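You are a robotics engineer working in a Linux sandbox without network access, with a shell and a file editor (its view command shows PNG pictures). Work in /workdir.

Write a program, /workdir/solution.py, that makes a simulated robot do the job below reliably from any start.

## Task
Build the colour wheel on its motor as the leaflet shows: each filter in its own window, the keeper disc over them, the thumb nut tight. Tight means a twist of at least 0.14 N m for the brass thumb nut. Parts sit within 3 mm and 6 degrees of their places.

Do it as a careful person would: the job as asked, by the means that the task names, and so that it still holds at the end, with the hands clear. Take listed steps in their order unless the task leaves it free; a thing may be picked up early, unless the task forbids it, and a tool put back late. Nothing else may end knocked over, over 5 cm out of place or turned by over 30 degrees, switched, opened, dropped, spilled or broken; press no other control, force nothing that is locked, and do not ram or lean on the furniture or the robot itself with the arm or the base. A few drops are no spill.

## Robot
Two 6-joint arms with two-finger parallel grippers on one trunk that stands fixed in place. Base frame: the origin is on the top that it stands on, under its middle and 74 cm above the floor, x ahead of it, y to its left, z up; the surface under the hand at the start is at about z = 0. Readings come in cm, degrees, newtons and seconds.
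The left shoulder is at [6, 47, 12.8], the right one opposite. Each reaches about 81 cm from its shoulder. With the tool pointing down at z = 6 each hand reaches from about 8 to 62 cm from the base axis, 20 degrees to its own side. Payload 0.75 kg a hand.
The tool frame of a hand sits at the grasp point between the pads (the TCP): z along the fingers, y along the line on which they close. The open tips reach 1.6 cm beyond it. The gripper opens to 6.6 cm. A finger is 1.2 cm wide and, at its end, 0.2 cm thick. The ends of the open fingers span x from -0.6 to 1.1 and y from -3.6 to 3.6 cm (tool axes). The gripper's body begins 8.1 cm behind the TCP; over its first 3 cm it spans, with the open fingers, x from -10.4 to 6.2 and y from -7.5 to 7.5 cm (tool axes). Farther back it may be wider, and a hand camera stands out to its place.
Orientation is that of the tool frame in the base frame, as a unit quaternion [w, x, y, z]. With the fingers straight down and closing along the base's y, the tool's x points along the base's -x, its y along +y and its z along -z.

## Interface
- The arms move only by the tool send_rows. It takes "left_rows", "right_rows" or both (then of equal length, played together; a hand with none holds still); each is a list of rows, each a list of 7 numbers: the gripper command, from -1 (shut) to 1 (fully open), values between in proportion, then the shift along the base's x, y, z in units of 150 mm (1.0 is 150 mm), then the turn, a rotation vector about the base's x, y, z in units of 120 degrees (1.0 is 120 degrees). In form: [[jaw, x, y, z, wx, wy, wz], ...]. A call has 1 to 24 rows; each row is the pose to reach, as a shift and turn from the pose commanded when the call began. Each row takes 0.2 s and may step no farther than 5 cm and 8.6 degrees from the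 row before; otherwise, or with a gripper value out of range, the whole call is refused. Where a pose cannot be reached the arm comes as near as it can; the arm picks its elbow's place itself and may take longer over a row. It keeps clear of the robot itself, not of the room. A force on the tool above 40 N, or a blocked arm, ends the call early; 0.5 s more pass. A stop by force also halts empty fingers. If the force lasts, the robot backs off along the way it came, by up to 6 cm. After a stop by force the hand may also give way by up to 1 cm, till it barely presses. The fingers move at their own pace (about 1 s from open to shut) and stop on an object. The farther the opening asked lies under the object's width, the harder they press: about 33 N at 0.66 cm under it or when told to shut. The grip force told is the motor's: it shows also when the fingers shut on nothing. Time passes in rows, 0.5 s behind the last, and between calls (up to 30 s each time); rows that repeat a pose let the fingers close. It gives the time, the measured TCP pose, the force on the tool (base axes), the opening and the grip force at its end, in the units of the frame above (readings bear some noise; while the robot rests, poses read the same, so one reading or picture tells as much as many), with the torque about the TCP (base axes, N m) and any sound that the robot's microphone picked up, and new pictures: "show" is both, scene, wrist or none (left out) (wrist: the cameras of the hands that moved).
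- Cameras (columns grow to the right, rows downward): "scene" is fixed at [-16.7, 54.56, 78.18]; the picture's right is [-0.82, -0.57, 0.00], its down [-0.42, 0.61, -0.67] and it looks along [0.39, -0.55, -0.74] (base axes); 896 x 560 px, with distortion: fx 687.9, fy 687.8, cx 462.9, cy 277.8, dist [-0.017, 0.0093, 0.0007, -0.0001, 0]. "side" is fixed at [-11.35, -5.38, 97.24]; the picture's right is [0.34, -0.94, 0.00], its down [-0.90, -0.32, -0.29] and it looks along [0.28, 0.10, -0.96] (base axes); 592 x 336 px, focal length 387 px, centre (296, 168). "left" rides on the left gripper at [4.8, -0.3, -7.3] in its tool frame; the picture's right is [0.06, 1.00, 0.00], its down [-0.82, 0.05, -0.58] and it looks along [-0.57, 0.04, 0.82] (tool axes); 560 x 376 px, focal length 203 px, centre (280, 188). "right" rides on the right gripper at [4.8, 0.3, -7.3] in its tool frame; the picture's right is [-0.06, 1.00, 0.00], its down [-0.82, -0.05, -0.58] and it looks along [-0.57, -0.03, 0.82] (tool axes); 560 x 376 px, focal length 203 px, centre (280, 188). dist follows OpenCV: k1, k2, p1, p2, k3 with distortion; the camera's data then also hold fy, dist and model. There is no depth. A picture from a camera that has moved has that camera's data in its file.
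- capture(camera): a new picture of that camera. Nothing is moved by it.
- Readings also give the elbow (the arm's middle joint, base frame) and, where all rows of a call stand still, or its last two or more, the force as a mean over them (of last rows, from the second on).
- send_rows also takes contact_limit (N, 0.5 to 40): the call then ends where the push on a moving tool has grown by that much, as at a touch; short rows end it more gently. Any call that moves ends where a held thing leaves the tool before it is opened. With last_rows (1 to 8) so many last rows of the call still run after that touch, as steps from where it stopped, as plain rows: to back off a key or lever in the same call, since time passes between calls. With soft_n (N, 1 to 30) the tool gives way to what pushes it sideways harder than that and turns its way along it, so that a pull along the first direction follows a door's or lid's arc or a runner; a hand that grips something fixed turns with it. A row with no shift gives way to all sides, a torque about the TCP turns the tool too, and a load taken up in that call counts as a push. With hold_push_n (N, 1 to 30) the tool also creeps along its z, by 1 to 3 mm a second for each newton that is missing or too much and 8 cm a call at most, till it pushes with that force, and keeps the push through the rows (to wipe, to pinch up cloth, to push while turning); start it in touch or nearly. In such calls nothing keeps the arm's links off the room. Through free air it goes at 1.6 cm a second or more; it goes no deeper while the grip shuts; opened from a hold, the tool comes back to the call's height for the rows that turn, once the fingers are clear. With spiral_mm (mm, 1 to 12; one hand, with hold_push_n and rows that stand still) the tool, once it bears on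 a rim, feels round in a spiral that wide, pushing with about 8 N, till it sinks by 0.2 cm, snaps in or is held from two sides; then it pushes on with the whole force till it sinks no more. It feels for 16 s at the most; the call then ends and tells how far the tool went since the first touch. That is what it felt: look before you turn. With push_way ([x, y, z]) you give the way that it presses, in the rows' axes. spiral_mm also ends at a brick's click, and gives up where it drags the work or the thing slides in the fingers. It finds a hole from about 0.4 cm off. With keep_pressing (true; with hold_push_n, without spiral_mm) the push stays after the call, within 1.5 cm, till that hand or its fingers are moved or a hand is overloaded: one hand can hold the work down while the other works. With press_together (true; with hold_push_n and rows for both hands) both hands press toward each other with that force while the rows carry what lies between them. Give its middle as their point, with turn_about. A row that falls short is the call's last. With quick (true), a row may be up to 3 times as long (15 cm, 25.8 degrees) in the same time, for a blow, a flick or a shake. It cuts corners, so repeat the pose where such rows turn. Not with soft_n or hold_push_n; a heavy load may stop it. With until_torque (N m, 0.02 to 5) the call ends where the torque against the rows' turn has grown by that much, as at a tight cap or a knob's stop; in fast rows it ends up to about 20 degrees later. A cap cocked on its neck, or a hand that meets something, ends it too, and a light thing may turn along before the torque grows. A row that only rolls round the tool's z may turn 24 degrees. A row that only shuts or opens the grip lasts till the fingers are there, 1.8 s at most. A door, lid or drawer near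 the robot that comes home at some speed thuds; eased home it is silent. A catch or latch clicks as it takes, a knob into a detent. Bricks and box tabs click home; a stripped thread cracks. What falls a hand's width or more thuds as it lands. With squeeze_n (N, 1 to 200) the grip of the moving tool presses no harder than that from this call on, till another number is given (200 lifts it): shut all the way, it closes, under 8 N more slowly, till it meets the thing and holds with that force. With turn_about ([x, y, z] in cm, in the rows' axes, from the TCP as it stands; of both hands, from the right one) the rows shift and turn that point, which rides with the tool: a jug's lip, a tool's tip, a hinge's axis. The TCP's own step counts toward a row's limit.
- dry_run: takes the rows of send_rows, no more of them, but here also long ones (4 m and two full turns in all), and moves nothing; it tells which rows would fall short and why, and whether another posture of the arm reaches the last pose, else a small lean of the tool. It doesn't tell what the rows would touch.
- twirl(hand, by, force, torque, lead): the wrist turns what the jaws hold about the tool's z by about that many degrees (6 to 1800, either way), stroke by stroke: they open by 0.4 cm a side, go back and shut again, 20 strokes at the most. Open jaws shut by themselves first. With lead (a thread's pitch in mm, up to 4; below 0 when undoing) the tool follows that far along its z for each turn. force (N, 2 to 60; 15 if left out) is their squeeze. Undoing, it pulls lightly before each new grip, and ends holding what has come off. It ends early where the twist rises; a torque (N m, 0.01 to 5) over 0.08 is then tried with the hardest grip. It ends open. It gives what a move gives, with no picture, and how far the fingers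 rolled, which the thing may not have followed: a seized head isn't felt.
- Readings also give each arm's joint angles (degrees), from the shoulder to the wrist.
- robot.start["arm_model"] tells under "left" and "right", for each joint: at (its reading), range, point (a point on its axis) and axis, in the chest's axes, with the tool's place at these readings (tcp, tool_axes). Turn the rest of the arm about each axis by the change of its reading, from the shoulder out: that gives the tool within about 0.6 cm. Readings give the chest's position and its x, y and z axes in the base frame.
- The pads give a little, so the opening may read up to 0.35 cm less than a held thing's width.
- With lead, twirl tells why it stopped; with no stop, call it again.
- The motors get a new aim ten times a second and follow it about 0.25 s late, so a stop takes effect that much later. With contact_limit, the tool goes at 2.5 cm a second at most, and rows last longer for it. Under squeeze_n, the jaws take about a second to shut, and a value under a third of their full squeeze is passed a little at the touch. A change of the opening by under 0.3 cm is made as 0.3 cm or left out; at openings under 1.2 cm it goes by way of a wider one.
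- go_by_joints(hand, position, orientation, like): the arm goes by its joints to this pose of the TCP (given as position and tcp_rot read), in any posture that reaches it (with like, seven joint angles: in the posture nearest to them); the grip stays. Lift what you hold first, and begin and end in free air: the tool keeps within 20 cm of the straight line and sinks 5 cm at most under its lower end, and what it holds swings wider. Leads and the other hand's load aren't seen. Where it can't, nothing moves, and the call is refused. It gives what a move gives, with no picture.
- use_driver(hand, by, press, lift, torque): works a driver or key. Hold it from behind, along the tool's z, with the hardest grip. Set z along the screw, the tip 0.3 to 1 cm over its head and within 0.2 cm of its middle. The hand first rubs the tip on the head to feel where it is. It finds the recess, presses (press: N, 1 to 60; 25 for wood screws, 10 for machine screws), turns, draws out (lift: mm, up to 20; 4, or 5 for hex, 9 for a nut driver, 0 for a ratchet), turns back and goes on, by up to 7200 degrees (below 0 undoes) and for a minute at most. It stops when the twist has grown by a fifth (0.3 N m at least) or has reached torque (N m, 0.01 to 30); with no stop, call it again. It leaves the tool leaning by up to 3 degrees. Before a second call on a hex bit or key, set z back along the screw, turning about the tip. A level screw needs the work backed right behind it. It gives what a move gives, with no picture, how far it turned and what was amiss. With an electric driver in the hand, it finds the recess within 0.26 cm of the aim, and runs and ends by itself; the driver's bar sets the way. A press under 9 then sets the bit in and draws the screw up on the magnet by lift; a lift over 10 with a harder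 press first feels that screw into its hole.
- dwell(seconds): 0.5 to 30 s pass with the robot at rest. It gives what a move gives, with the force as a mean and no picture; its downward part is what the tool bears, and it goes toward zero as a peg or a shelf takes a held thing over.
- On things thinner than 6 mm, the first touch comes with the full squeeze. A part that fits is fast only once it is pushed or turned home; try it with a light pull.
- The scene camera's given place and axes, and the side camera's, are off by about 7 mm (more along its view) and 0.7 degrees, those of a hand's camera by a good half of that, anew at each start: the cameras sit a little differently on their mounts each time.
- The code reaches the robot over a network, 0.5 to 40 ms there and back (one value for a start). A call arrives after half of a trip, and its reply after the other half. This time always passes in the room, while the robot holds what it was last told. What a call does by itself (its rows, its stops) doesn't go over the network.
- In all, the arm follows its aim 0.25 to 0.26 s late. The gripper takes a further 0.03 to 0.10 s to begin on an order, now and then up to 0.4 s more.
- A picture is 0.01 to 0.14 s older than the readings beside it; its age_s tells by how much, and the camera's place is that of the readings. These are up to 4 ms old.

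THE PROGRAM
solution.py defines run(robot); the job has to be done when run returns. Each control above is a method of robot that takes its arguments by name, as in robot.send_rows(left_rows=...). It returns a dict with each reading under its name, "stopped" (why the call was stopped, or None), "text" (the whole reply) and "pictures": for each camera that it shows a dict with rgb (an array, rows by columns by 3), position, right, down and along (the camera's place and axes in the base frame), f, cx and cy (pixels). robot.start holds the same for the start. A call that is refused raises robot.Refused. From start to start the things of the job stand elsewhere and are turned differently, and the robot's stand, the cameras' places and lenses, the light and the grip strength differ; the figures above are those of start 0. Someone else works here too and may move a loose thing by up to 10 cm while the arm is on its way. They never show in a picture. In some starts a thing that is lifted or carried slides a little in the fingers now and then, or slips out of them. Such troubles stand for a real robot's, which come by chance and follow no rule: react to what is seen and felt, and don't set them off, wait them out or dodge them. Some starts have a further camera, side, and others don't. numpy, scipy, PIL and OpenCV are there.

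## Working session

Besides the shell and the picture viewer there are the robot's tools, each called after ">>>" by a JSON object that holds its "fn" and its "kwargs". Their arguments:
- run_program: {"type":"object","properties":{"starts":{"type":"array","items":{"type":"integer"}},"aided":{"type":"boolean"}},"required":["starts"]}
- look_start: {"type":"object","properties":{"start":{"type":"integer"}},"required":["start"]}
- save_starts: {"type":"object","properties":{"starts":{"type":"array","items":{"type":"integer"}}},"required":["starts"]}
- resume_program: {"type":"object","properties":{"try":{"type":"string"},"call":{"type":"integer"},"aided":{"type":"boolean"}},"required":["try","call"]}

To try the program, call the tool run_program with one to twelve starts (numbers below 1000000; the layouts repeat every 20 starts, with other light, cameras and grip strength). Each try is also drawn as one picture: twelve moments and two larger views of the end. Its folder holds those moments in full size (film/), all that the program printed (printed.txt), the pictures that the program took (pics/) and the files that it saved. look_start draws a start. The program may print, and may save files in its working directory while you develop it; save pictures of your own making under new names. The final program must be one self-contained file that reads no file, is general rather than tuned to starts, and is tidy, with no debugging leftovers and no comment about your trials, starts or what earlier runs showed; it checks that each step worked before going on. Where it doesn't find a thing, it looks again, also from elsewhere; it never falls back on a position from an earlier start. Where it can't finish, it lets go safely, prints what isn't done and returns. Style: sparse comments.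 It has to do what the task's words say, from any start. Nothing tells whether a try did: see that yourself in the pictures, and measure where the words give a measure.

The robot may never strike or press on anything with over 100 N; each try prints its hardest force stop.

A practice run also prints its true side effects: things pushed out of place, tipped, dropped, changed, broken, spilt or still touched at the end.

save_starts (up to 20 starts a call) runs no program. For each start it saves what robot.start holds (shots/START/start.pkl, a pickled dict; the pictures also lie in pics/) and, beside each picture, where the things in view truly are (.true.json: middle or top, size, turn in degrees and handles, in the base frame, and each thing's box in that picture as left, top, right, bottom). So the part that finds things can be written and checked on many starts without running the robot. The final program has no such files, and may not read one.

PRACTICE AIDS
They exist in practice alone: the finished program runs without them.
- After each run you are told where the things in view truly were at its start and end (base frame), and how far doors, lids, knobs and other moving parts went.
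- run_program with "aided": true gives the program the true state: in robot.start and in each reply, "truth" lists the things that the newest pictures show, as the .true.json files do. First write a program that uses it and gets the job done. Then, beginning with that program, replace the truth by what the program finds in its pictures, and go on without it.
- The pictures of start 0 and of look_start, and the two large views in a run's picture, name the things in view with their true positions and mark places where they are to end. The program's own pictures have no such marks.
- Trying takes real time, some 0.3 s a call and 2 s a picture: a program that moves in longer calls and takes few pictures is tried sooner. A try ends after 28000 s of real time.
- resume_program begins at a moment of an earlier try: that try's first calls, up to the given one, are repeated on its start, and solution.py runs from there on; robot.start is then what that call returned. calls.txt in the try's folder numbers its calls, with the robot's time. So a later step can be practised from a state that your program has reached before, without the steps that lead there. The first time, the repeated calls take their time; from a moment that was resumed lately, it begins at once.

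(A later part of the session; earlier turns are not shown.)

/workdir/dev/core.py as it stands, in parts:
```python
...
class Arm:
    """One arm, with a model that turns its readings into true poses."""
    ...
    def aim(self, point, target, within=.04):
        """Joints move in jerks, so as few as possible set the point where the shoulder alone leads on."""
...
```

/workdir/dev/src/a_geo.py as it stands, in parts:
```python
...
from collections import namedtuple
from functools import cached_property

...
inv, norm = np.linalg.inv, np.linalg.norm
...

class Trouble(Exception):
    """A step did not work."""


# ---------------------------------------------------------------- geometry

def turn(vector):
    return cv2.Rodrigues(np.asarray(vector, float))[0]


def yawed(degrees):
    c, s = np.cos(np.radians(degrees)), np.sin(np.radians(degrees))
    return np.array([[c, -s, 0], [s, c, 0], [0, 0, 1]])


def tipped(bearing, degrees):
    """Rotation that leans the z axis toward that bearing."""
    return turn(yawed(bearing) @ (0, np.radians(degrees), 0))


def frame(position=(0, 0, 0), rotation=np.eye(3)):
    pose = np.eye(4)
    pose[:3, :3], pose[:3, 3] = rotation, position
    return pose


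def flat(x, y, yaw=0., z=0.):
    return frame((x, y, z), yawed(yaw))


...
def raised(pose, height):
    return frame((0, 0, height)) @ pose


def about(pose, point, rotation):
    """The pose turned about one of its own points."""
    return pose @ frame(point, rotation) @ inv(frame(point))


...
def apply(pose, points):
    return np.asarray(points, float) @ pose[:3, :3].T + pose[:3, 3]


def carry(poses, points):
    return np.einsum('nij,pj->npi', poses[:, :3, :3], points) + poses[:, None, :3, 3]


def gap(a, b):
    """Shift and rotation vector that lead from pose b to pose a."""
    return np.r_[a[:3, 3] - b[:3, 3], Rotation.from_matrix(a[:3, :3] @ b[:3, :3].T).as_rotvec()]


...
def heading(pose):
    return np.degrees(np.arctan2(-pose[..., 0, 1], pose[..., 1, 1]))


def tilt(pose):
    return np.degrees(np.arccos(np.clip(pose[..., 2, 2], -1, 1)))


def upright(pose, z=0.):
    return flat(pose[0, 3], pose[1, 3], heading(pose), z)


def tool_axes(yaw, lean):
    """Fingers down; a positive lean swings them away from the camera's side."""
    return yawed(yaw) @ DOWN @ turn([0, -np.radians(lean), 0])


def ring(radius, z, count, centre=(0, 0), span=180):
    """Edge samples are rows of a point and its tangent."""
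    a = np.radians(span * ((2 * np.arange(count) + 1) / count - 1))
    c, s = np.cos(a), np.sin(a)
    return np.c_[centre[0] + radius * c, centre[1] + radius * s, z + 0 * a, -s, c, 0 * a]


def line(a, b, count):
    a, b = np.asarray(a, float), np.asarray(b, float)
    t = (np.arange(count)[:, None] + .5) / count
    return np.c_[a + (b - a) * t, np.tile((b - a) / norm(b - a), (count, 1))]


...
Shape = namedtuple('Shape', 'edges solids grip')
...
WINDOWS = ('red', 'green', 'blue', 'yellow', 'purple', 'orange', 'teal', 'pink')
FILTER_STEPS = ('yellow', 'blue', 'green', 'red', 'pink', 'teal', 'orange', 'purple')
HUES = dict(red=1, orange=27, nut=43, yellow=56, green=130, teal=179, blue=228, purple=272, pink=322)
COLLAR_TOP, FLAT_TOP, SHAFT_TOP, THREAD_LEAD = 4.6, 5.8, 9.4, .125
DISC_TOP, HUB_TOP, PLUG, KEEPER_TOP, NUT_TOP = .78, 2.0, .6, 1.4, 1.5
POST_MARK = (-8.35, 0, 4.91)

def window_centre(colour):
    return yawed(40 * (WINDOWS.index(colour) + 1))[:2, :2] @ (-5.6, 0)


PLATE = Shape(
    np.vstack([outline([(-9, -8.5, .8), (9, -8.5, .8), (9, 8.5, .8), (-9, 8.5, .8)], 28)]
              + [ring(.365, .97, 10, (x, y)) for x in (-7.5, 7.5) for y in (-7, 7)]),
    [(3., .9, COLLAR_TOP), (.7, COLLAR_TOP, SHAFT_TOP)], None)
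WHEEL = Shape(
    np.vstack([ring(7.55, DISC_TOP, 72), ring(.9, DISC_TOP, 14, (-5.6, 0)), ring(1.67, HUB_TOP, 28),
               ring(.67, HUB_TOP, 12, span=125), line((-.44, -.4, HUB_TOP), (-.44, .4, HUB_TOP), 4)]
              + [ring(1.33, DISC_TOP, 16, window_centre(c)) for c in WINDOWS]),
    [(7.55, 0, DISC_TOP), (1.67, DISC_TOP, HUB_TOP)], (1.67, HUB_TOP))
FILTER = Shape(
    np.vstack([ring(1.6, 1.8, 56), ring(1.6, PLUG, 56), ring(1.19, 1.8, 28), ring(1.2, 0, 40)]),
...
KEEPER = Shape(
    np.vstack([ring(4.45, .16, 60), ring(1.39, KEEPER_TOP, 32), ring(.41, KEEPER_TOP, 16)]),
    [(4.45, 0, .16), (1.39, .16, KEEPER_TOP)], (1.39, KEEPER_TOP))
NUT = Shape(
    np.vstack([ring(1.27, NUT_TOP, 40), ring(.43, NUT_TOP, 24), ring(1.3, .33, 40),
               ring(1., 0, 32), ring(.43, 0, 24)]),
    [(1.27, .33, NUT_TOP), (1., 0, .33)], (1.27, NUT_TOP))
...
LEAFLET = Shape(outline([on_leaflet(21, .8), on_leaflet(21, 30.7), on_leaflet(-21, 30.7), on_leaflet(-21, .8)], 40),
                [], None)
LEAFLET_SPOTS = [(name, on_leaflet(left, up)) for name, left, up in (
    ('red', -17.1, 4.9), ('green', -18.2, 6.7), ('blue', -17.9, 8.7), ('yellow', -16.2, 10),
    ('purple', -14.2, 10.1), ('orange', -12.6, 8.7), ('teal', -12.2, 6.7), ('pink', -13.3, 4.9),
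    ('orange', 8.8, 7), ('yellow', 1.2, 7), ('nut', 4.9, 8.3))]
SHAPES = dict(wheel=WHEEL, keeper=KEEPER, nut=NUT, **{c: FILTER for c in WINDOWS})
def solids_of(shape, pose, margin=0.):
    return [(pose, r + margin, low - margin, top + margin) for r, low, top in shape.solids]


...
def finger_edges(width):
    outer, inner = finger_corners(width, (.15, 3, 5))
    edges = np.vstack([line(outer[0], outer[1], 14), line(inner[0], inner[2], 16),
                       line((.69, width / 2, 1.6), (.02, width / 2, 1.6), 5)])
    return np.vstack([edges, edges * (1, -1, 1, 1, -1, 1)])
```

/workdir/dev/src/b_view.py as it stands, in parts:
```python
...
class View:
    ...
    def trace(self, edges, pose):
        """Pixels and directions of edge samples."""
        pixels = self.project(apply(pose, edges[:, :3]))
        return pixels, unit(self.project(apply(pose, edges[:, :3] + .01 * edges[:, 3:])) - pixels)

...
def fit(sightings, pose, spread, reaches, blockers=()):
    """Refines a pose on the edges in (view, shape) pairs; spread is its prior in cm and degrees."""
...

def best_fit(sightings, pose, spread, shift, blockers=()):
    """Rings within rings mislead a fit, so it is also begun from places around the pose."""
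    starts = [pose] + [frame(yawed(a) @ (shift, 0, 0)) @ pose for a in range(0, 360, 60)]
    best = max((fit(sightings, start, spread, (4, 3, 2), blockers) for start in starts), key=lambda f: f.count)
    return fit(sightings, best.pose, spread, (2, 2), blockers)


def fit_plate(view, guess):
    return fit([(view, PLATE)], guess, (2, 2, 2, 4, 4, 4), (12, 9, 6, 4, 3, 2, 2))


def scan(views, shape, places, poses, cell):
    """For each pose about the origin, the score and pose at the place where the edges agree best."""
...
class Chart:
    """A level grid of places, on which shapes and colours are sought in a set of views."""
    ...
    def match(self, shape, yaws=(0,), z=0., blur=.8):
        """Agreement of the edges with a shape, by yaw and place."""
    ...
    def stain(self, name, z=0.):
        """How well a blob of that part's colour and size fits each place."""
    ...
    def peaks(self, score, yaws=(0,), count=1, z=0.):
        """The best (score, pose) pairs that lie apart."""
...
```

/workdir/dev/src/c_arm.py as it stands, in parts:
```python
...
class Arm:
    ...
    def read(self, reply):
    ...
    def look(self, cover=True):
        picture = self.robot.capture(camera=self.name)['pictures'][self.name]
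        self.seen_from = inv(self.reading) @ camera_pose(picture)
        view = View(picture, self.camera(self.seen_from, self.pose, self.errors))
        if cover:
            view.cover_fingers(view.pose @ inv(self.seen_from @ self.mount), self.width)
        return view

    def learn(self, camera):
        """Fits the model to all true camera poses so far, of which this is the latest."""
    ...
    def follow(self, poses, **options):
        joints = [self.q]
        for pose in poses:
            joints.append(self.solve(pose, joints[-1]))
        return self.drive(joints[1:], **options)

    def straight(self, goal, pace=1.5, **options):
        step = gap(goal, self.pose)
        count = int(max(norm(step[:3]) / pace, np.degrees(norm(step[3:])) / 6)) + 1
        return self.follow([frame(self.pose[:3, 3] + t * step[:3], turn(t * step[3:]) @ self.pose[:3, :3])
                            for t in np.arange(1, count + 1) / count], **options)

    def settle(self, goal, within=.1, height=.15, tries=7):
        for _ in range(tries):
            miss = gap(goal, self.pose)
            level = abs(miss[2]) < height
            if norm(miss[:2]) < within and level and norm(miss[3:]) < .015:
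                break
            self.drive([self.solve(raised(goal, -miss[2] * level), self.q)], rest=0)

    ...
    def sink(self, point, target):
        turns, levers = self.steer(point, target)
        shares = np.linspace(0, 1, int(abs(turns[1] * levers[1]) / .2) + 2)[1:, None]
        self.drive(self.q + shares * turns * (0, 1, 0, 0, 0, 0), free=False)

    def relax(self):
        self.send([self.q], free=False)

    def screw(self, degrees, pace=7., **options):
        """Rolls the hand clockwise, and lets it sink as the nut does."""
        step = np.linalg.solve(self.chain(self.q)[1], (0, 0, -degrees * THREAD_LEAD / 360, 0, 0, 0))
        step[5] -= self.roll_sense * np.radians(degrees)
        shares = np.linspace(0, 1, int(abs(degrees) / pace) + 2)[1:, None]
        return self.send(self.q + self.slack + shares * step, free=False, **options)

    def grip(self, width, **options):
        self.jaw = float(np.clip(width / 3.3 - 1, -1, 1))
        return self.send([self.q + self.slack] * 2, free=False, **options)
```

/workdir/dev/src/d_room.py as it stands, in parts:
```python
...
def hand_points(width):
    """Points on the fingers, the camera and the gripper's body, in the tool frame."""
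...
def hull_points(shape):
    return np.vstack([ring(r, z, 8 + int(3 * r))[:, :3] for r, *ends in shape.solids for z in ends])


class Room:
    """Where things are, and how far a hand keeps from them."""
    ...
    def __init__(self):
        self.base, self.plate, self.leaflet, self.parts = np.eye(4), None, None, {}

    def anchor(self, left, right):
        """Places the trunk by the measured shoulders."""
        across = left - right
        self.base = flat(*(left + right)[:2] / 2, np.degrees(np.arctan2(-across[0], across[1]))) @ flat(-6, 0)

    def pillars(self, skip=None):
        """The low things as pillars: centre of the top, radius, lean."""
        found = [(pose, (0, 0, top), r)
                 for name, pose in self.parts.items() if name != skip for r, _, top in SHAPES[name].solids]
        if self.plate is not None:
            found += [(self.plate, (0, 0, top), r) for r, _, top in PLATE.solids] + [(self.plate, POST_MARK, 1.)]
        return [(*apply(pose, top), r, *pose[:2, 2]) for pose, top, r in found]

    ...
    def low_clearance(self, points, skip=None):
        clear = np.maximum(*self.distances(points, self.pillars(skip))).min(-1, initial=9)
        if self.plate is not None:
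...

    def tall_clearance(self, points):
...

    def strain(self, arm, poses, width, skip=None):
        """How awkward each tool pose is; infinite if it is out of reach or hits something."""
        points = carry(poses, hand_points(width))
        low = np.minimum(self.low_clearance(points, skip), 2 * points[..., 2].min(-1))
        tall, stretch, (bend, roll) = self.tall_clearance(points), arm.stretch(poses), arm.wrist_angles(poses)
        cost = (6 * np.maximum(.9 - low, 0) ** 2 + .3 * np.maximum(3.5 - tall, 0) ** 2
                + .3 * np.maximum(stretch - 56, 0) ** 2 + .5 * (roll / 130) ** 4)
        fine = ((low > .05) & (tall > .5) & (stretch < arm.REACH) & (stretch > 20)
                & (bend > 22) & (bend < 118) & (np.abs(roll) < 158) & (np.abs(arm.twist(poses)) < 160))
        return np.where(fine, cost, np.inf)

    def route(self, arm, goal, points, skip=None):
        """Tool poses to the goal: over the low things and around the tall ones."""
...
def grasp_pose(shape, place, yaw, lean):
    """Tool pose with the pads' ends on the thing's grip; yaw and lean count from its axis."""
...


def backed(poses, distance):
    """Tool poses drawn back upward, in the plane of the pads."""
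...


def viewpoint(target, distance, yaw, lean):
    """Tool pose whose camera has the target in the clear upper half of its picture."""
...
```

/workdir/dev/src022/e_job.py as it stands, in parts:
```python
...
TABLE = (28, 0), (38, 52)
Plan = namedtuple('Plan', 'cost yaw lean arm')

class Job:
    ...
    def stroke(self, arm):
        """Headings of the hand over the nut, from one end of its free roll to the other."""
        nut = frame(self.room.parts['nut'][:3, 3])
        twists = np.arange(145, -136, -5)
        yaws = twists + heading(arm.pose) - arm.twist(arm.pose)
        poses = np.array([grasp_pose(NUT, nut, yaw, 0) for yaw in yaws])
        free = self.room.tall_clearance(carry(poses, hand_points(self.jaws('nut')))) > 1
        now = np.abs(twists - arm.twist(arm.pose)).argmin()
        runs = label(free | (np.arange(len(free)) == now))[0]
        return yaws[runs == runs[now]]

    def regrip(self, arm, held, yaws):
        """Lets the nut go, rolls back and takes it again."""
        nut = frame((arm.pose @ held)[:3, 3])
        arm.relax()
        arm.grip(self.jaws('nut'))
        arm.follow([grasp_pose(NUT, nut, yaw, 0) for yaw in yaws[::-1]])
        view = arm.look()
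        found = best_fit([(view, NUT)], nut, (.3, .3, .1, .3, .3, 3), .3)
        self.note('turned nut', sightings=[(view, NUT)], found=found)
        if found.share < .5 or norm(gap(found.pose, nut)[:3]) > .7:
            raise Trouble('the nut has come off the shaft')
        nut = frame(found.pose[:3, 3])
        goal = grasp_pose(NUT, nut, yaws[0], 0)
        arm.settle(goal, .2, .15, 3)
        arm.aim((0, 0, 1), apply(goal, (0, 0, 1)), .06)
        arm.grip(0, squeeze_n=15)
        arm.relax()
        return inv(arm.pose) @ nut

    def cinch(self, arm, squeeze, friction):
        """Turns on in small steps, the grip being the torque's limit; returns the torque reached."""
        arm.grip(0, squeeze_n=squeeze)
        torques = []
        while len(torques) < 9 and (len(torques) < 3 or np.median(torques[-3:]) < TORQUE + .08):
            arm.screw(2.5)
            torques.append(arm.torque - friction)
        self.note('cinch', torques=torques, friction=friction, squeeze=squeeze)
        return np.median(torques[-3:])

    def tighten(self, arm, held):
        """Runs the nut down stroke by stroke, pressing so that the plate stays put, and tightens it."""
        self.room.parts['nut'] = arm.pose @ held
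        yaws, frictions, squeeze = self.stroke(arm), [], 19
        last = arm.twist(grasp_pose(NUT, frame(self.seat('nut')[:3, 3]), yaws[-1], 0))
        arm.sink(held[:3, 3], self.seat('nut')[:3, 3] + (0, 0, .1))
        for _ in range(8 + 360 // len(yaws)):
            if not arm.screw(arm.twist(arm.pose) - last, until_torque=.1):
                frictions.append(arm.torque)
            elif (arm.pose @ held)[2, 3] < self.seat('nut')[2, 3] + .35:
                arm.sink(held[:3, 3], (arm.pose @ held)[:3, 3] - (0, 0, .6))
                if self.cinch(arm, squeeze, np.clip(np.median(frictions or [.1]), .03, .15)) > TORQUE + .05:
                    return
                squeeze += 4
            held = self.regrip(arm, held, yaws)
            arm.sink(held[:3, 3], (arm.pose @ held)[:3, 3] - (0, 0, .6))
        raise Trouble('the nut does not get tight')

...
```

```bash
cd /workdir/dev/src; python - <<'E'
def sub(f,a,b):
    s=open(f).read(); assert s.count(a)==1,(f,a,s.count(a)); open(f,'w').write(s.replace(a,b))
sub('a_geo.py','''WHEEL = Shape(
    np.vstack([ring(7.55, DISC_TOP, 72), ring(.9, DISC_TOP, 14, (-5.6, 0)), ring(1.67, HUB_TOP, 28),
               ring(.67, HUB_TOP, 12, span=125), line((-.44, -.4, HUB_TOP), (-.44, .4, HUB_TOP), 4)]
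              + [ring(1.33, DISC_TOP, 16, window_centre(c)) for c in WINDOWS]),
    [(7.55, 0, DISC_TOP), (1.67, DISC_TOP, HUB_TOP)], (1.67, HUB_TOP))
''','''BLANK_WHEEL = Shape(
    np.vstack([ring(7.55, DISC_TOP, 90), ring(1.67, HUB_TOP, 36)]),
    [(7.55, 0, DISC_TOP), (1.67, DISC_TOP, HUB_TOP)], (1.67, HUB_TOP))
WHEEL = BLANK_WHEEL._replace(edges=np.vstack(
    [BLANK_WHEEL.edges, ring(.9, DISC_TOP, 18, (-5.6, 0)), ring(.67, HUB_TOP, 12, span=125),
     line((-.44, -.4, HUB_TOP), (-.44, .4, HUB_TOP), 4)]
    + [ring(1.33, DISC_TOP, 18, window_centre(c)) for c in WINDOWS]))
''')
sub('a_geo.py','''class Trouble(Exception):
    """A step did not work."""
''','''class Trouble(Exception):
    """A step did not work."""


def note(what, **things):
    pass
''')
sub('b_view.py','''def best_fit(sightings, pose, spread, shift, blockers=()):
    """Rings within rings mislead a fit, so it is also begun from places around the pose."""
    starts = [pose] + [frame(yawed(a) @ (shift, 0, 0)) @ pose for a in range(0, 360, 60)]
    best = max((fit(sightings, start, spread, (4, 3, 2), blockers) for start in starts), key=lambda f: f.count)
    return fit(sightings, best.pose, spread, (2, 2), blockers)
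''','''def merit(found):
    return found.count * found.share


def best_fit(sightings, starts, spread, reaches=(4, 3, 2), blockers=()):
    """Rings within rings mislead a fit, so it is begun from several poses."""
    best = max((fit(sightings, start, spread, reaches, blockers) for start in starts), key=merit)
    return fit(sightings, best.pose, spread, (2, 2), blockers)


def around(pose, shift):
    return [pose] + [frame(yawed(a) @ (shift, 0, 0)) @ pose for a in range(0, 360, 60)]
''')
sub('d_room.py','''    return np.vstack([ring(r, z, 8 + int(3 * r))[:, :3] for r, *ends in shape.solids for z in ends])
''','''    return np.vstack([ring(share * r, z, 8 + int(3 * r))[:, :3]
                      for r, low, top in shape.solids for share, z in ((1, low), (.6, low), (1, top))])
''')
sub('d_room.py','''        self.base, self.plate, self.leaflet, self.parts = np.eye(4), None, None, {}
''','''        self.base, self.plate, self.leaflet = np.eye(4), None, None
        self.parts, self.mounted = {}, set()
''')
sub('d_room.py','''    def pillars(self, skip=None):''','''    def axle(self, z):
        """A level pose on the shaft, as near as the topmost mounted part tells."""
        for name in ('keeper', 'wheel'):
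            if name in self.mounted:
                return flat(*apply(self.parts[name], (0, 0, 1))[:2], heading(self.parts[name]), z)
        return raised(self.plate, z)

    def seat(self, name):
        if name in WINDOWS:
            return self.parts['wheel'] @ frame((*window_centre(name), DISC_TOP - PLUG))
        return self.axle(SEAT_HEIGHTS[name])

    def sits(self, name, pose):
        miss = inv(self.seat(name)) @ pose
        return (norm(miss[:2, 3]) < .3 and abs(miss[2, 3]) < .3 and tilt(miss) < 6
                and (name != 'wheel' or abs(heading(miss)) < 10))

    def blockers(self, skip):
        solids = [s for name, pose in self.parts.items() if name != skip for s in solids_of(SHAPES[name], pose, .1)]
        return solids + solids_of(PLATE, self.plate)[1:]

    def vacant(self, places, name):
        """Whether the part's middle could be at each of these places."""
        apart = [norm(places - apply(pose, (0, 0, 1)), axis=-1) > 1.8
                 for other, pose in self.parts.items() if other != name and other in HUES]
        return np.all([self.tall_clearance(places[..., None, :]) > .5] + apart, 0)

    def free_spots(self, name, shoulders):
        """Places on the table with room for the part, those nearest to both arms first."""
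        spots, size = Chart([], (24, 0), (24, 30), 2).places(0).reshape(-1, 1, 3), SHAPES[name].solids[0][0]
        spots = spots[(self.low_clearance(spots, name) > size + 2.5) & (self.tall_clearance(spots) > size + 6)]
        return [frame(spot) for spot in spots[np.argsort(norm(spots - shoulders, axis=2).max(1)), 0]]

    def pillars(self, skip=None):''')
sub('a_geo.py','''POST_MARK =''','''SEAT_HEIGHTS = dict(wheel=COLLAR_TOP, keeper=COLLAR_TOP + HUB_TOP, nut=COLLAR_TOP + HUB_TOP + KEEPER_TOP)
POST_MARK =''')
E
cat > e_station.py <<'E'


# ---------------------------------------------------------------- looking around

OPEN = 6.6
TABLE = (28, 0), (38, 52)


def leanings(limit, step):
    """Rotations that spread the z axis evenly, up to that far from upright."""
    return [tipped(bearing, lean) for lean in np.arange(0, limit + 1, step) for bearing in
            np.linspace(0, 360, int(360 * np.sin(np.radians(lean)) / step) + 1, endpoint=False)]


class Station:
    """The two arms, and what their cameras make out."""

    def __init__(self, robot):
        self.room, self.views = Room(), []
        self.arms = [Arm(robot, 'left'), Arm(robot, 'right')]

    def travel(self, arm, goal, load=(), skip=None):
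        for other in self.arms:
            if other is not arm and norm(other.pose[:2, 3] - other.shoulder[:2]) > 24:
                self.park(other)
        arm.follow(self.room.route(arm, goal, np.vstack([hand_points(arm.width), *load]), skip))

    def park(self, arm):
        side = np.sign(arm.shoulder[1])
        goal = frame((*arm.shoulder[:2] + (19, -6 * side), 20), tool_axes(-15 * side, 0))
        arm.follow(self.room.route(arm, goal, hand_points(arm.width)))

    def gaze(self, arm, target, distance, twists=(0, 45, -45, 90, -90), leans=(0, 12, 24)):
        """Views of a point: one, at the first twist and lean if that will do, or none."""
        target = np.array([*target, 0.][:3])
        outward = np.degrees(np.arctan2(*(target - arm.shoulder)[1::-1]))
        options = np.array([(twist, lean, back) for twist in twists for lean in leans for back in range(0, 13, 2)])
        poses = np.array([viewpoint(target - back * yawed(outward)[:, 0], distance, outward + twist, lean)
                          for twist, lean, back in options])
        cost = self.room.strain(arm, poses, OPEN) + np.abs(options - options[0]) @ (.003, .04, .3)
        if not np.isfinite(cost.min()):
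            return []
        self.travel(arm, poses[cost.argmin()])
        return [arm.look()]

    def circle(self, target, distance):
        """Views of a point from three sides."""
        arm = min(self.arms, key=lambda a: norm(target - a.shoulder) + .2 * norm(target - a.pose[:3, 3]))
        if arm.width < OPEN - .3:
            arm.grip(OPEN)
        return [view for twist in (-105, 0, 105) for view in
                self.gaze(arm, target, distance, twist + np.array([0, 20, -20, 45, -45]), (10, 0, 20, -10))]

    def sweep(self, arm, spots):
        """Views of the table at (radius, bearing toward the other arm) around an arm."""
        return [view for radius, bearing in spots for view in
                self.gaze(arm, (arm.shoulder + yawed(-np.sign(arm.shoulder[1]) * bearing) @ (radius, 0, 0))[:2], 32)]

    @staticmethod
    def calibrate_fingers(arm):
        sightings = []
        for width in (3., OPEN):
            arm.grip(width)
            view = arm.look(cover=False)
            view.pose = frame(rotation=arm.seen_from[:3, :3])
            sightings.append((view, Shape(finger_edges(arm.width) - (*arm.seen_from[:3, 3], 0, 0, 0), [], None)))
        found = fit(sightings, np.eye(4), (.4, .4, .4, .4, .4, .4), (22, 16, 12, 8, 5, 3, 2, 2))
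        note('fingers', sightings=sightings, found=found)
        if found.share > .6:
            arm.mount = inv(view.pose) @ inv(found.pose) @ view.pose

    def sight_plate(self, arm, view):
        plate, doubt = self.room.plate, 4 if arm.sightings else 9
        chart, yaws = Chart([view], plate[:2, 3], doubt, .3), heading(plate) + np.arange(-doubt, doubt + 1) * 2
        for _, guess in chart.peaks(chart.match(PLATE, yaws, blur=1.5), yaws, 3):
            found = fit_plate(view, guess)
            note('plate', sightings=[(view, PLATE)], found=found)
            if found.share > .65 and found.count > 60:
                view.pose = plate @ inv(found.pose) @ view.pose
                view.jaws = None
                arm.learn(view.pose)
                self.views.append(view)
                return

    def find_plate(self, arm):
        yaws = np.arange(0, 180, 3)
        for spot in ((24, 0), (24, -14), (24, 14), (38, 0), (38, -20), (14, -20)):
            for view in self.gaze(arm, spot, 32, leans=(10, 20)):
                chart = Chart([view], spot, 20, .4)
                guesses = chart.peaks(chart.match(PLATE, yaws, blur=1.2), yaws, 3)
                found = max((fit_plate(view, guess @ flat(0, 0, yaw)) for _, guess in guesses for yaw in (0, 90)),
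                            key=merit)
                note('find plate', sightings=[(view, PLATE)], found=found)
                if found.share > .8 and found.count > 90:
                    self.room.plate = upright(found.pose)
                    return self.sight_plate(arm, view)
        raise Trouble('the motor plate is not to be seen')

    def orient_plate(self, views):
        """The plate looks alike from both ends but for the red mark on its index post."""
        def redness(plate):
            return Chart(views, apply(plate, POST_MARK), .3, .1).colour('red', POST_MARK[2], 0).mean()

        note('marks', a=redness(self.room.plate), b=redness(self.room.plate @ flat(0, 0, 180)))
        self.room.plate = max((self.room.plate @ flat(0, 0, yaw) for yaw in (0, 180)), key=redness)

    def calibrate(self, arm):
        for distance, twist, lean in ((30, 0, 20), (26, -75, 0), (22, -140, -10), (24, -40, 20), (24, 0, 0),
                                      (26, 75, 0), (22, 140, -10), (24, 40, 20), (21, 0, 8)):
            for view in self.gaze(arm, self.room.plate[:2, 3], distance, [twist], [lean]):
                self.sight_plate(arm, view)
        if len(arm.sightings) < 3:
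            raise Trouble(f'the {arm.name} camera cannot make out the motor plate')

    def find_leaflet(self):
        chart, yaws = Chart(self.views, (40, 0), (36, 45), .5), np.arange(-90, 91, 2.5)
        score, guess = chart.peaks(chart.spots(LEAFLET_SPOTS, yaws), yaws)[0]
        if score > .35:
            found = fit([(view, LEAFLET) for view in self.views], guess, (1, 1, .1, .3, .3, 3), (6, 4, 3, 2, 2))
            self.room.leaflet = upright(found.pose)
        note('leaflet', score=score, at=guess[:2, 3])

    def traces(self, views, name):
        """(score, pose) of the likeliest places of a part that stands on the table, the best first."""
        shape, chart, found = SHAPES[name], Chart(views, *TABLE, .3), []
        yaws = np.arange(0, 40, 8) if name == 'wheel' else (0,)
        free = self.room.vacant(chart.places(1), name) & (self.room.low_clearance(chart.places(0)[..., None, :]) > -.1)
        coarse = chart.stain(name) if name in HUES else chart.match(shape, yaws)
        for _, guess in chart.peaks(coarse * free, yaws, 3):
            fine = Chart(views, guess[:2, 3], 1, .1)
            turns = heading(guess) + np.add.outer(np.arange(0, 360, 40), np.arange(-6, 7, 2)).ravel()
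            turns = turns if name == 'wheel' else yaws
            score = fine.match(shape, turns)
            found += fine.peaks((score + fine.stain(name)) / 2 - .12 if name in HUES else score, turns)
        found.sort(key=lambda trace: -trace[0])
        note('seek ' + name, scores=[f[0] for f in found], at=found[0][1][:2, 3], yaw=heading(found[0][1]))
        return found

    def survey(self):
        for arm in self.arms:
            self.park(arm)
            self.calibrate_fingers(arm)
        self.find_plate(self.arms[1])
        for arm in self.arms[::-1]:
            self.calibrate(arm)
            self.find_leaflet()
            self.views += self.sweep(arm, ((46, 40), (42, 15), (26, 35), (28, 90)))
        self.orient_plate(self.views)
        self.room.anchor(*(arm.shoulder for arm in self.arms))
        for name in ('wheel', *FILTER_STEPS, 'keeper', 'nut'):
            score, pose = self.traces(self.views, name)[0]
            if score > .36:
                self.room.parts[name] = pose

    def sight_wheel(self, views, blockers=()):
        """Measures the mounted wheel, which has play on the shaft and rocks on its collar."""
        room = self.room
        sightings, blockers = [(view, WHEEL) for view in views], room.blockers('wheel') + list(blockers)
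        level = room.axle(COLLAR_TOP)
        found = best_fit(sightings, [level @ flat(0, 0, yaw) for yaw in (0, -3, 3)],
                         (.15, .15, .04, .3, .3, 2), (7, 5, 3, 2), blockers)
        if found.share < .8:
            starts = [about(raised(level, .15), (0, 0, 1), tipped(bearing, 5)) for bearing in range(0, 360, 60)]
            rocked = best_fit(sightings, starts, (.15, .15, .08, 3, 3, 3), (9, 6, 4, 3, 2), blockers)
            found = rocked if merit(rocked) > 1.2 * merit(found) else found
        note('sight wheel', sightings=sightings, found=found, blockers=blockers)
        if found.share > .5 and found.count > 15:
            room.parts['wheel'] = found.pose
            room.parts.update({name: room.seat(name) for name in room.mounted & set(WINDOWS)})

    def seated(self, views, name):
        """Whether the views show the part in its seat."""
        sightings, blockers = [(view, SHAPES[name]) for view in views], self.room.blockers(name)
        found = best_fit(sightings, around(self.room.seat(name), .15), (.2, .2, .1, 2, 2, 3), blockers=blockers)
        note('check ' + name, sightings=sightings, found=found, blockers=blockers, off=(inv(self.room.seat(name)) @ found.pose)[:3, 3])
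        return found.share > .55 and found.count > 20 and self.room.sits(name, found.pose)

    def rummage(self, views, name, centre):
        """The best fit of a part that lies any way, and at any height, around that place."""
        shape = BLANK_WHEEL if name == 'wheel' else SHAPES[name]
        if name in HUES:
            chart = Chart(views, centre, 15, .3)
            stains = [chart.peaks(chart.stain(name, z) * self.room.vacant(chart.places(z + 1), name), z=z + 1)[0]
                      for z in np.arange(0, 10, .8)]
            centre = max(stains, key=lambda stain: stain[0])[1][:3, 3]
            half, cell, heights, rotations = 1.2, .24, centre[2] + np.arange(-1.5, 1.6, .5), leanings(180, 22.5)
        else:
            half, cell, heights, rotations = 12, .5, np.arange(.8, 11), leanings(36, 12)
        places = np.reshape([Chart([], centre, half, cell).places(z) for z in heights], (-1, 3))
        guesses = scan(views, shape, places, [frame(rotation=r) @ frame((0, 0, -.8)) for r in rotations], cell)
        starts = [pose for _, pose in sorted(guesses, key=lambda guess: -guess[0])[:12]]
        blockers, spread = self.room.blockers(name), (.6, .6, .6, 12, 12, 5)
        found = best_fit([(view, shape) for view in views], starts, spread, (6, 4, 3, 2, 2), blockers)
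        if name == 'wheel':
            starts = [found.pose @ flat(0, 0, yaw) for yaw in range(0, 360, 8)]
            found = best_fit([(view, WHEEL) for view in views], starts, (.3, .3, .3, 3, 3, 5), (5, 3, 2), blockers)
        note('rummage ' + name, sightings=[(view, SHAPES[name]) for view in views], found=found, blockers=blockers, all=True)
        return found

    def leads(self, name, last):
        """Places at which to look for a part."""
        if last is not None:
            yield np.array([*last[:2, 3], 1])
            yield apply(self.room.plate, (0, 0, 5))
        views = []
        for arm in self.arms[::-1]:
            views += self.sweep(arm, ((50, 70), (46, 40), (42, 15), (26, 35), (28, 90), (44, 90)))
            yield from (apply(pose, (0, 0, 1)) for score, pose in self.traces(views, name) if score > .2)

    def search(self, name):
        for centre in self.leads(name, self.room.parts.pop(name, None)):
            for distance in (28, 21):
                views = self.circle(centre, distance)
                if not views:
                    break
                if 'wheel' in self.room.mounted and norm(centre[:2] - self.room.plate[:2, 3]) < 16:
                    self.sight_wheel(views)
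                found = self.rummage(views, name, centre)
                if found.share > .58 and found.count > 90:
                    self.room.parts[name] = found.pose
                    return
                if found.share < .3:
                    break
                centre = apply(found.pose, (0, 0, .8))
        raise Trouble(f'the {name} is not to be seen')
E
cat > f_job.py <<'E'


# ---------------------------------------------------------------- the steps

TORQUE = .14
Plan = namedtuple('Plan', 'cost yaw lean arm')


class Step:
    """Brings one part to its seat on the shaft."""

    leans = (0, 6, -6, 12, -12, 18, -18, 24, -24)
    yaws = np.arange(0, 360, 5)
    depth = .65

    def __init__(self, station, name):
        self.station, self.room, self.name, self.shape = station, station.room, name, SHAPES[name]
        self.jaws = 2 * self.shape.grip[0] + 1.3
        self.arm, self.held = None, None

    @property
    def seat(self):
        return self.room.seat(self.name)

    @property
    def mouth(self):
        """How high over its seat the part has to be led in."""
        return SHAFT_TOP - self.seat[2, 3]

    @property
    def carried(self):
        return self.arm.pose @ self.held

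    def begun(self):
        """Whether the part is on the shaft already."""
        miss = inv(self.seat) @ self.room.parts[self.name]
        return norm(apply(miss, (0, 0, .7))[:2]) < .4 and miss[2, 3] < self.mouth - .3 and tilt(miss) < 20

    def rate(self, arm, place, yaws, lean, width, rise):
        poses = np.array([grasp_pose(self.shape, place, yaw, lean) for yaw in yaws])
        return self.room.strain(arm, poses, width, self.name, rise)

    def plan(self, source, target=None, leans=None):
        """The best grasp with which an arm can take the part, and put it at the target."""
        yaws, best = np.arange(0, 360, 7.5), Plan(np.inf, 0, 0, None)
        for lean in leans or self.leans:
            for arm in self.station.arms if best.cost > abs(lean) / 9 else ():
                cost = self.rate(arm, source, yaws, lean, self.jaws, 2) + abs(lean) / 9
                if target is not None and np.isfinite(cost.min()):
                    put = self.rate(arm, target, yaws + heading(target) - heading(source), lean,
                                    self.jaws - .6, self.mouth + 1.4)
                    cost += put if self.name == 'wheel' else put.min()
                if cost.min() < best.cost:
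                    best = Plan(cost.min(), yaws[cost.argmin()], lean, arm)
        return best

    def free_spots(self):
        return self.room.free_spots(self.name, [arm.shoulder for arm in self.station.arms])

    def next_move(self):
        """A grasp, and the spots on the table for the part if that grasp cannot bring it to its seat."""
        source = self.room.parts[self.name]
        best, spots = self.plan(source, self.seat), []
        cost = best.cost - 3.5
        for spot in self.free_spots()[:24:2] if cost > 2.5 and not self.begun() else ():
            first = self.plan(source, spot, Step.leans)
            total = first.cost + self.plan(spot, self.seat).cost
            if total < cost:
                cost, best, spots = total, first, [spot]
        if not np.isfinite(cost):
            widest = 150 if self.name in HUES else 36
            best = self.plan(source, leans=sorted(range(-widest, widest + 1, 6), key=abs))
            spots = self.free_spots()[:60:4]
        if best.arm is None:
            raise Trouble(f'the {self.name} is out of reach')
        note('plan ' + self.name, cost=best.cost, yaw=best.yaw, lean=best.lean, arm=best.arm.name, spots=len(spots))
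        return best, spots

    def locate(self, radius):
        """Measures the part from close by."""
        view, guess = self.arm.look(), self.room.parts[self.name]
        spread, blockers = (.3, .3, .3, 3, 3, 3), self.room.blockers(self.name)
        if tilt(guess) < 4 and guess[2, 3] < .4:
            chart = Chart([view], guess[:2, 3], radius, .1)
            yaws = heading(guess) + np.arange(-6, 7, 2) if self.name == 'wheel' else (0,)
            score = chart.stain(self.name) if self.name in HUES else chart.match(self.shape, yaws)
            guess, spread = chart.peaks(score, yaws)[0][1], (.3, .3, .1, .4, .4, 3)
        found = best_fit([(view, self.shape)], around(guess, .35), spread, blockers=blockers)
        note('locate ' + self.name, sightings=[(view, self.shape)], found=found, blockers=blockers)
        if found.share < .5 or found.count < 20:
            raise Trouble(f'the {self.name} is not where it was')
        self.room.parts[self.name] = found.pose

    def grasp(self, plan):
        def goal(height):
            return backed(grasp_pose(self.shape, self.room.parts[self.name], plan.yaw, plan.lean), height)

        arm = self.arm = plan.arm
        if arm.width < OPEN - .3:
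            arm.grip(OPEN)
        self.station.travel(arm, goal(4.5))
        self.locate(2)
        arm.jaw = self.jaws / 3.3 - 1
        arm.straight(goal(1.5), 1.)
        self.locate(1)
        arm.settle(goal(1.3), .25, .3)
        arm.straight(goal(.1), .4)
        arm.settle(goal(0), .15)
        note('grasp', miss=gap(arm.pose, goal(0)) * np.repeat([1, 57.3], 3))
        arm.grip(0, squeeze_n=200)
        if abs(arm.width - 2 * self.shape.grip[0] + .15) > .4:
            raise Trouble(f'the grasp of the {self.name} missed')
        self.held = inv(arm.pose) @ self.room.parts[self.name]
        self.held[1, 3] = 0

    def check_hold(self):
        """Measures the part in the hand, where it may have slid; returns the view."""
        arm, view = self.arm, self.arm.look()
        sightings = [(view, self.shape)]
        found = best_fit(sightings, around(self.carried, .2), (.3, .3, .15, 1.2, 1.2, 3))
        if found.share < .72:
            starts = [arm.pose @ about(frame((x, 0, z)), (.3, 0, 1.15), turn((0, swing, 0))) @ self.held
                      for x in (-.3, 0, .3) for z in (0, .35, .7) for swing in (-.2, 0, .2)]
            slid = best_fit(sightings, starts, (.3, .3, .3, 5, 5, 4), (7, 5, 3, 2))
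            found = slid if merit(slid) > 1.25 * merit(found) else found
        note('held ' + self.name, sightings=sightings, found=found, change=gap(inv(arm.pose) @ found.pose, self.held) * np.repeat([1, 57.3], 3), width=arm.width)
        if found.share < .45 or arm.width < 2:
            raise Trouble(f'the {self.name} is not in the hand as expected')
        self.held = inv(arm.pose) @ found.pose
        return view

    def sight_seat(self, views, blockers=()):
        self.station.sight_wheel(views, blockers)

    def refresh(self):
        view = self.check_hold()
        self.sight_seat([view], solids_of(self.shape, self.carried, .15))

    def bring(self, goal):
        self.station.travel(self.arm, goal, apply(self.held, hull_points(self.shape)), self.name)

    def bring_over_seat(self):
        poses = np.array([self.seat @ flat(0, 0, yaw) @ inv(self.held) for yaw in self.yaws])
        cost = self.room.strain(self.arm, raised(poses, .3), self.jaws - .6, self.name, self.mouth + 1.1)
        if not np.isfinite(cost.min()):
            raise Trouble(f'the {self.arm.name} arm cannot put the {self.name} in its place')
        self.bring(raised(poses[cost.argmin()], self.mouth + 1.4))

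    def resting(self, spot):
        """Cost and tool pose with the held part on that spot, as nearly upright as the hand can turn it."""
        poses = np.array([frame(rotation=tool_axes(yaw, lean))
                          for yaw in range(0, 360, 10) for lean in range(-54, 55, 6)])
        hull = carry(poses @ self.held, hull_points(self.shape))
        poses[:, :3, 3] = spot[:3, 3] - np.c_[hull[..., :2].mean(1), hull[..., 2].min(1)]
        cost = self.room.strain(self.arm, poses, self.jaws, self.name, 2.5) + tilt(poses @ self.held) / 5
        return cost.min() + .03 * norm(spot[:2, 3] - self.arm.pose[:2, 3]), poses[cost.argmin()]

    def set_down(self, spots):
        cost, goal = min((self.resting(spot) for spot in spots), key=lambda option: option[0])
        note('set down ' + self.name, cost=cost, at=goal[:3, 3], lean=180 - tilt(goal), tilt=tilt(goal @ self.held))
        if not np.isfinite(cost):
            raise Trouble(f'there is no room to put the {self.name} down')
        self.bring(raised(goal, 2.5))
        self.arm.straight(raised(goal, .8), .6)
        self.arm.straight(raised(goal, -.2), .3, free=False)
        place = self.carried
        self.release(upright(place))
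        if tilt(place) > 20:
            self.station.search(self.name)

    def aligned(self, target):
        """Tool pose that has the held part at the target, turned about its axis as it is now."""
        return target @ flat(0, 0, heading(inv(target) @ self.carried)) @ inv(self.held)

    def entered(self, mouth):
        return (inv(self.seat) @ self.carried)[2, 3] < mouth - self.depth / 2

    def enter(self, mouth, shift=0.):
        """Leads the held part into a mouth that lies that high over its seat."""
        arm = self.arm
        for attempt in range(9):
            self.refresh()
            offset = yawed(137 * attempt) @ (.04 * (attempt > 1) * attempt ** .7, 0, 0)
            target = self.seat @ frame(offset + (shift, 0, mouth))
            above, point = raised(self.aligned(target), .4), self.held[:3, 3]
            arm.straight(above, .6)
            arm.settle(above, .2, .2, 3)
            arm.aim(point, target[:3, 3])
            note('above', miss=apply(arm.pose, point) - target[:3, 3], turn=np.degrees(gap(arm.pose, above)[3:]))
            arm.sink(point, target[:3, 3] - (0, 0, self.depth))
            note('below', miss=apply(arm.pose, point) - target[:3, 3])
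            if self.entered(mouth):
                return
            arm.straight(raised(above, .3), .4)
        raise Trouble(f'the {self.name} does not go in')

    def insert(self):
        self.enter(self.mouth)

    def finish(self):
        goal = self.aligned(frame((*self.carried[:2, 3], self.seat[2, 3]), self.seat[:3, :3]))
        self.arm.straight(raised(goal, -.25), .3, free=False)
        note('pressed', miss=self.carried[:3, 3] - self.seat[:3, 3])

    def release(self, place):
        self.room.parts[self.name], self.held = place, None
        self.arm.relax()
        self.arm.grip(self.jaws - .6)
        self.arm.straight(backed(self.arm.pose, 3), .8)

    def done(self):
        return self.room.sits(self.name, self.room.parts[self.name])

    def advance(self):
        """Brings the part to its seat, or to a place from which that can be reached."""
        plan, spots = self.next_move()
        self.grasp(plan)
        if not self.begun():
            self.arm.straight(backed(self.arm.pose, 2.5), .8)
            self.check_hold()
            if spots:
                return self.set_down(spots)
            self.bring_over_seat()
            self.insert()
        self.finish()
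        self.release(self.seat)
        views = [self.arm.look()]
        self.sight_seat(views, solids_of(self.shape, self.seat, .15))
        if not self.station.seated(views, self.name):
            raise Trouble(f'the {self.name} does not sit in its place')
        self.room.parts[self.name] = self.seat

    def let_go(self):
        """Frees the hand; a part that is still in it is put on the table."""
        arm = self.arm
        if self.held is not None:
            self.room.parts[self.name] = self.carried
            if arm.width > 2 and not self.begun():
                arm.straight(raised(arm.pose, 2), .6)
                return self.set_down(self.free_spots()[:60:4])
        self.held = None
        if 2 < arm.width < self.jaws - .8:
            arm.relax()
            arm.grip(self.jaws - .6)
        if arm.pose[2, 3] < 14:
            arm.straight(backed(arm.pose, 3), .8)

    def perform(self, lost=False):
        for _ in range(12):
            try:
                if lost and self.arm:
                    self.let_go()
                if lost or self.name not in self.room.parts:
                    self.station.search(self.name)
                lost = False
                if not self.done():
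                    self.advance()
                if self.done():
                    return self.room.mounted.add(self.name)
            except Trouble as trouble:
                print(f'{self.name}: {trouble}')
                note('trouble ' + self.name, step=self)
                lost = True
        raise Trouble(f'the {self.name} could not be mounted')


class WheelStep(Step):
    yaws = (0,)

    def sight_seat(self, views, blockers=()):
        """The wheel in the hand hides the plate, whose place is known from the survey."""

    def aligned(self, target):
        return target @ inv(self.held)

    def insert(self):
        """The round shaft is aimed at the middle of the D-shaped bore."""
        self.enter(self.mouth, -.11)

    def finish(self):
        self.enter(FLAT_TOP - COLLAR_TOP)
        super().finish()


class FilterStep(Step):
    mouth, depth = PLUG, .5

    def begun(self):
        return False

    def entered(self, mouth):
        """The wheel gives way to a filter that meets the rim, so the depth is judged by eye."""
        self.refresh()
        note('depth', at=(inv(self.seat) @ self.carried)[:3, 3])
        return super().entered(mouth)

    def finish(self):
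        """Turns the wheel back to the middle of its play; the filter drops home by itself."""
        off = heading(inv(self.room.parts['wheel']) @ self.room.plate)
        if 2.5 < abs(off) < 12:
            turned = self.room.parts['wheel'] @ flat(0, 0, off + np.sign(off)) @ inv(self.room.parts['wheel'])
            self.arm.aim(self.held[:3, 3], (turned @ self.carried)[:3, 3], .08)


class NutStep(Step):
    leans = (0,)
    tight = False

    def done(self):
        return self.tight and super().done()

    def sight_seat(self, views, blockers=()):
        sightings, blockers = [(view, KEEPER) for view in views], self.room.blockers('keeper') + list(blockers)
        found = fit(sightings, self.room.parts['keeper'], (.15, .15, .04, .3, .3, 2), (7, 5, 3, 2, 2), blockers)
        note('sight keeper', sightings=sightings, found=found, blockers=blockers)
        if found.share > .5:
            self.room.parts['keeper'] = upright(found.pose, SEAT_HEIGHTS['keeper'])

    def stroke(self):
        """Headings of the hand over the nut, from one end of its free roll to the other."""
        arm, twists = self.arm, np.arange(145, -136, -5)
        yaws = twists + heading(arm.pose) - arm.twist(arm.pose)
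        poses = np.array([grasp_pose(NUT, self.seat, yaw, 0) for yaw in yaws])
        free = self.room.tall_clearance(carry(poses, hand_points(self.jaws))) > 1
        now = np.abs(twists - arm.twist(arm.pose)).argmin()
        runs = label(free | (np.arange(len(free)) == now))[0]
        return yaws[runs == runs[now]]

    def regrip(self, yaws):
        """Lets the nut go, rolls back and takes it again."""
        arm, nut = self.arm, frame(self.carried[:3, 3])
        self.room.parts['nut'], self.held = nut, None
        arm.relax()
        arm.grip(self.jaws)
        arm.follow([grasp_pose(NUT, nut, yaw, 0) for yaw in yaws[::-1]])
        view = arm.look()
        found = best_fit([(view, NUT)], around(nut, .3), (.3, .3, .1, .3, .3, 3))
        note('turned nut', sightings=[(view, NUT)], found=found)
        if found.share < .5 or norm(gap(found.pose, nut)[:3]) > .7:
            raise Trouble('the nut has come off the shaft')
        nut = frame(found.pose[:3, 3])
        goal = grasp_pose(NUT, nut, yaws[0], 0)
        arm.settle(goal, .2, .15, 3)
        arm.aim((0, 0, 1), apply(goal, (0, 0, 1)), .06)
        arm.grip(0, squeeze_n=15)
        arm.relax()
        self.held = inv(arm.pose) @ nut

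    def bear_down(self):
        """A push on the nut keeps the loose plate from walking."""
        self.arm.sink(self.held[:3, 3], self.carried[:3, 3] - (0, 0, .6))

    def cinch(self, squeeze, friction):
        """Turns on in small steps, the grip being the torque's limit; returns the torque reached."""
        self.arm.grip(0, squeeze_n=squeeze)
        torques = []
        while len(torques) < 9 and (len(torques) < 3 or np.median(torques[-3:]) < TORQUE + .08):
            self.arm.screw(2.5)
            torques.append(self.arm.torque - friction)
        note('cinch', torques=torques, friction=friction, squeeze=squeeze)
        return np.median(torques[-3:])

    def finish(self):
        """Runs the nut down stroke by stroke, and tightens it."""
        arm, yaws, frictions, squeeze = self.arm, self.stroke(), [], 19
        last = arm.twist(grasp_pose(NUT, self.seat, yaws[-1], 0))
        for _ in range(8 + 360 // len(yaws)):
            self.bear_down()
            if not arm.screw(arm.twist(arm.pose) - last, until_torque=.1):
                frictions.append(arm.torque)
            elif self.carried[2, 3] < self.seat[2, 3] + .35:
                self.bear_down()
                self.tight = self.cinch(squeeze, np.clip(np.median(frictions or [.1]), .03, .15)) > TORQUE + .05
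                if self.tight:
                    return
                squeeze += 4
            self.regrip(yaws)
        raise Trouble('the nut does not get tight')


def steps(station):
    """The leaflet's steps; the filters are looked over once more before the keeper covers them."""
    yield WheelStep(station, 'wheel'), False
    for colour in FILTER_STEPS:
        yield FilterStep(station, colour), False
    views = station.circle(station.room.axle(6)[:3, 3], 22)
    station.sight_wheel(views)
    for colour in [colour for colour in FILTER_STEPS if not station.seated(views, colour)]:
        station.room.mounted.remove(colour)
        yield FilterStep(station, colour), True
    yield Step(station, 'keeper'), False
    yield NutStep(station, 'nut'), False


def run(robot):
    station, step = Station(robot), None
    try:
        station.survey()
        for step, lost in steps(station):
            step.perform(lost)
        print('The colour wheel is built and its nut is tight.')
    except (Trouble, robot.Refused) as trouble:
        missing = [name for name in SHAPES if name not in station.room.mounted]
        print(f'Not finished: {trouble}. Not mounted: {", ".join(missing)}.')
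        if step and step.arm:
            with suppress(Trouble, robot.Refused):
                step.let_go()
    for arm in station.arms:
        with suppress(Trouble, robot.Refused):
            station.park(arm)
E
rm e_job.py; python - <<'E'
def sub(f,a,b):
    s=open(f).read(); assert s.count(a)==1,(f,a,s.count(a)); open(f,'w').write(s.replace(a,b))
sub('a_geo.py','from functools','from contextlib import suppress\nfrom functools')
sub('d_room.py','''    def strain(self, arm, poses, width, skip=None):
        """How awkward each tool pose is; infinite if it is out of reach or hits something."""
''','''    def strain(self, arm, poses, width, skip=None, rise=0):
        """How awkward each tool pose is; infinite if it, or that pose drawn back, is out of reach or hits something."""
''')
sub('d_room.py','''        return np.where(fine, cost, np.inf)
''','''        if rise and fine.any():
            fine[fine] = np.isfinite(self.strain(arm, backed(poses[fine], rise), width, skip))
        return np.where(fine, cost, np.inf)
''')
E
cd /workdir; python dev/build.py; python -c "
import sys; sys.path.insert(0,'dev'); import core; print(len(core.leanings(180,22.5)),len(core.leanings(36,12)))"
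```

```text
87 39
```

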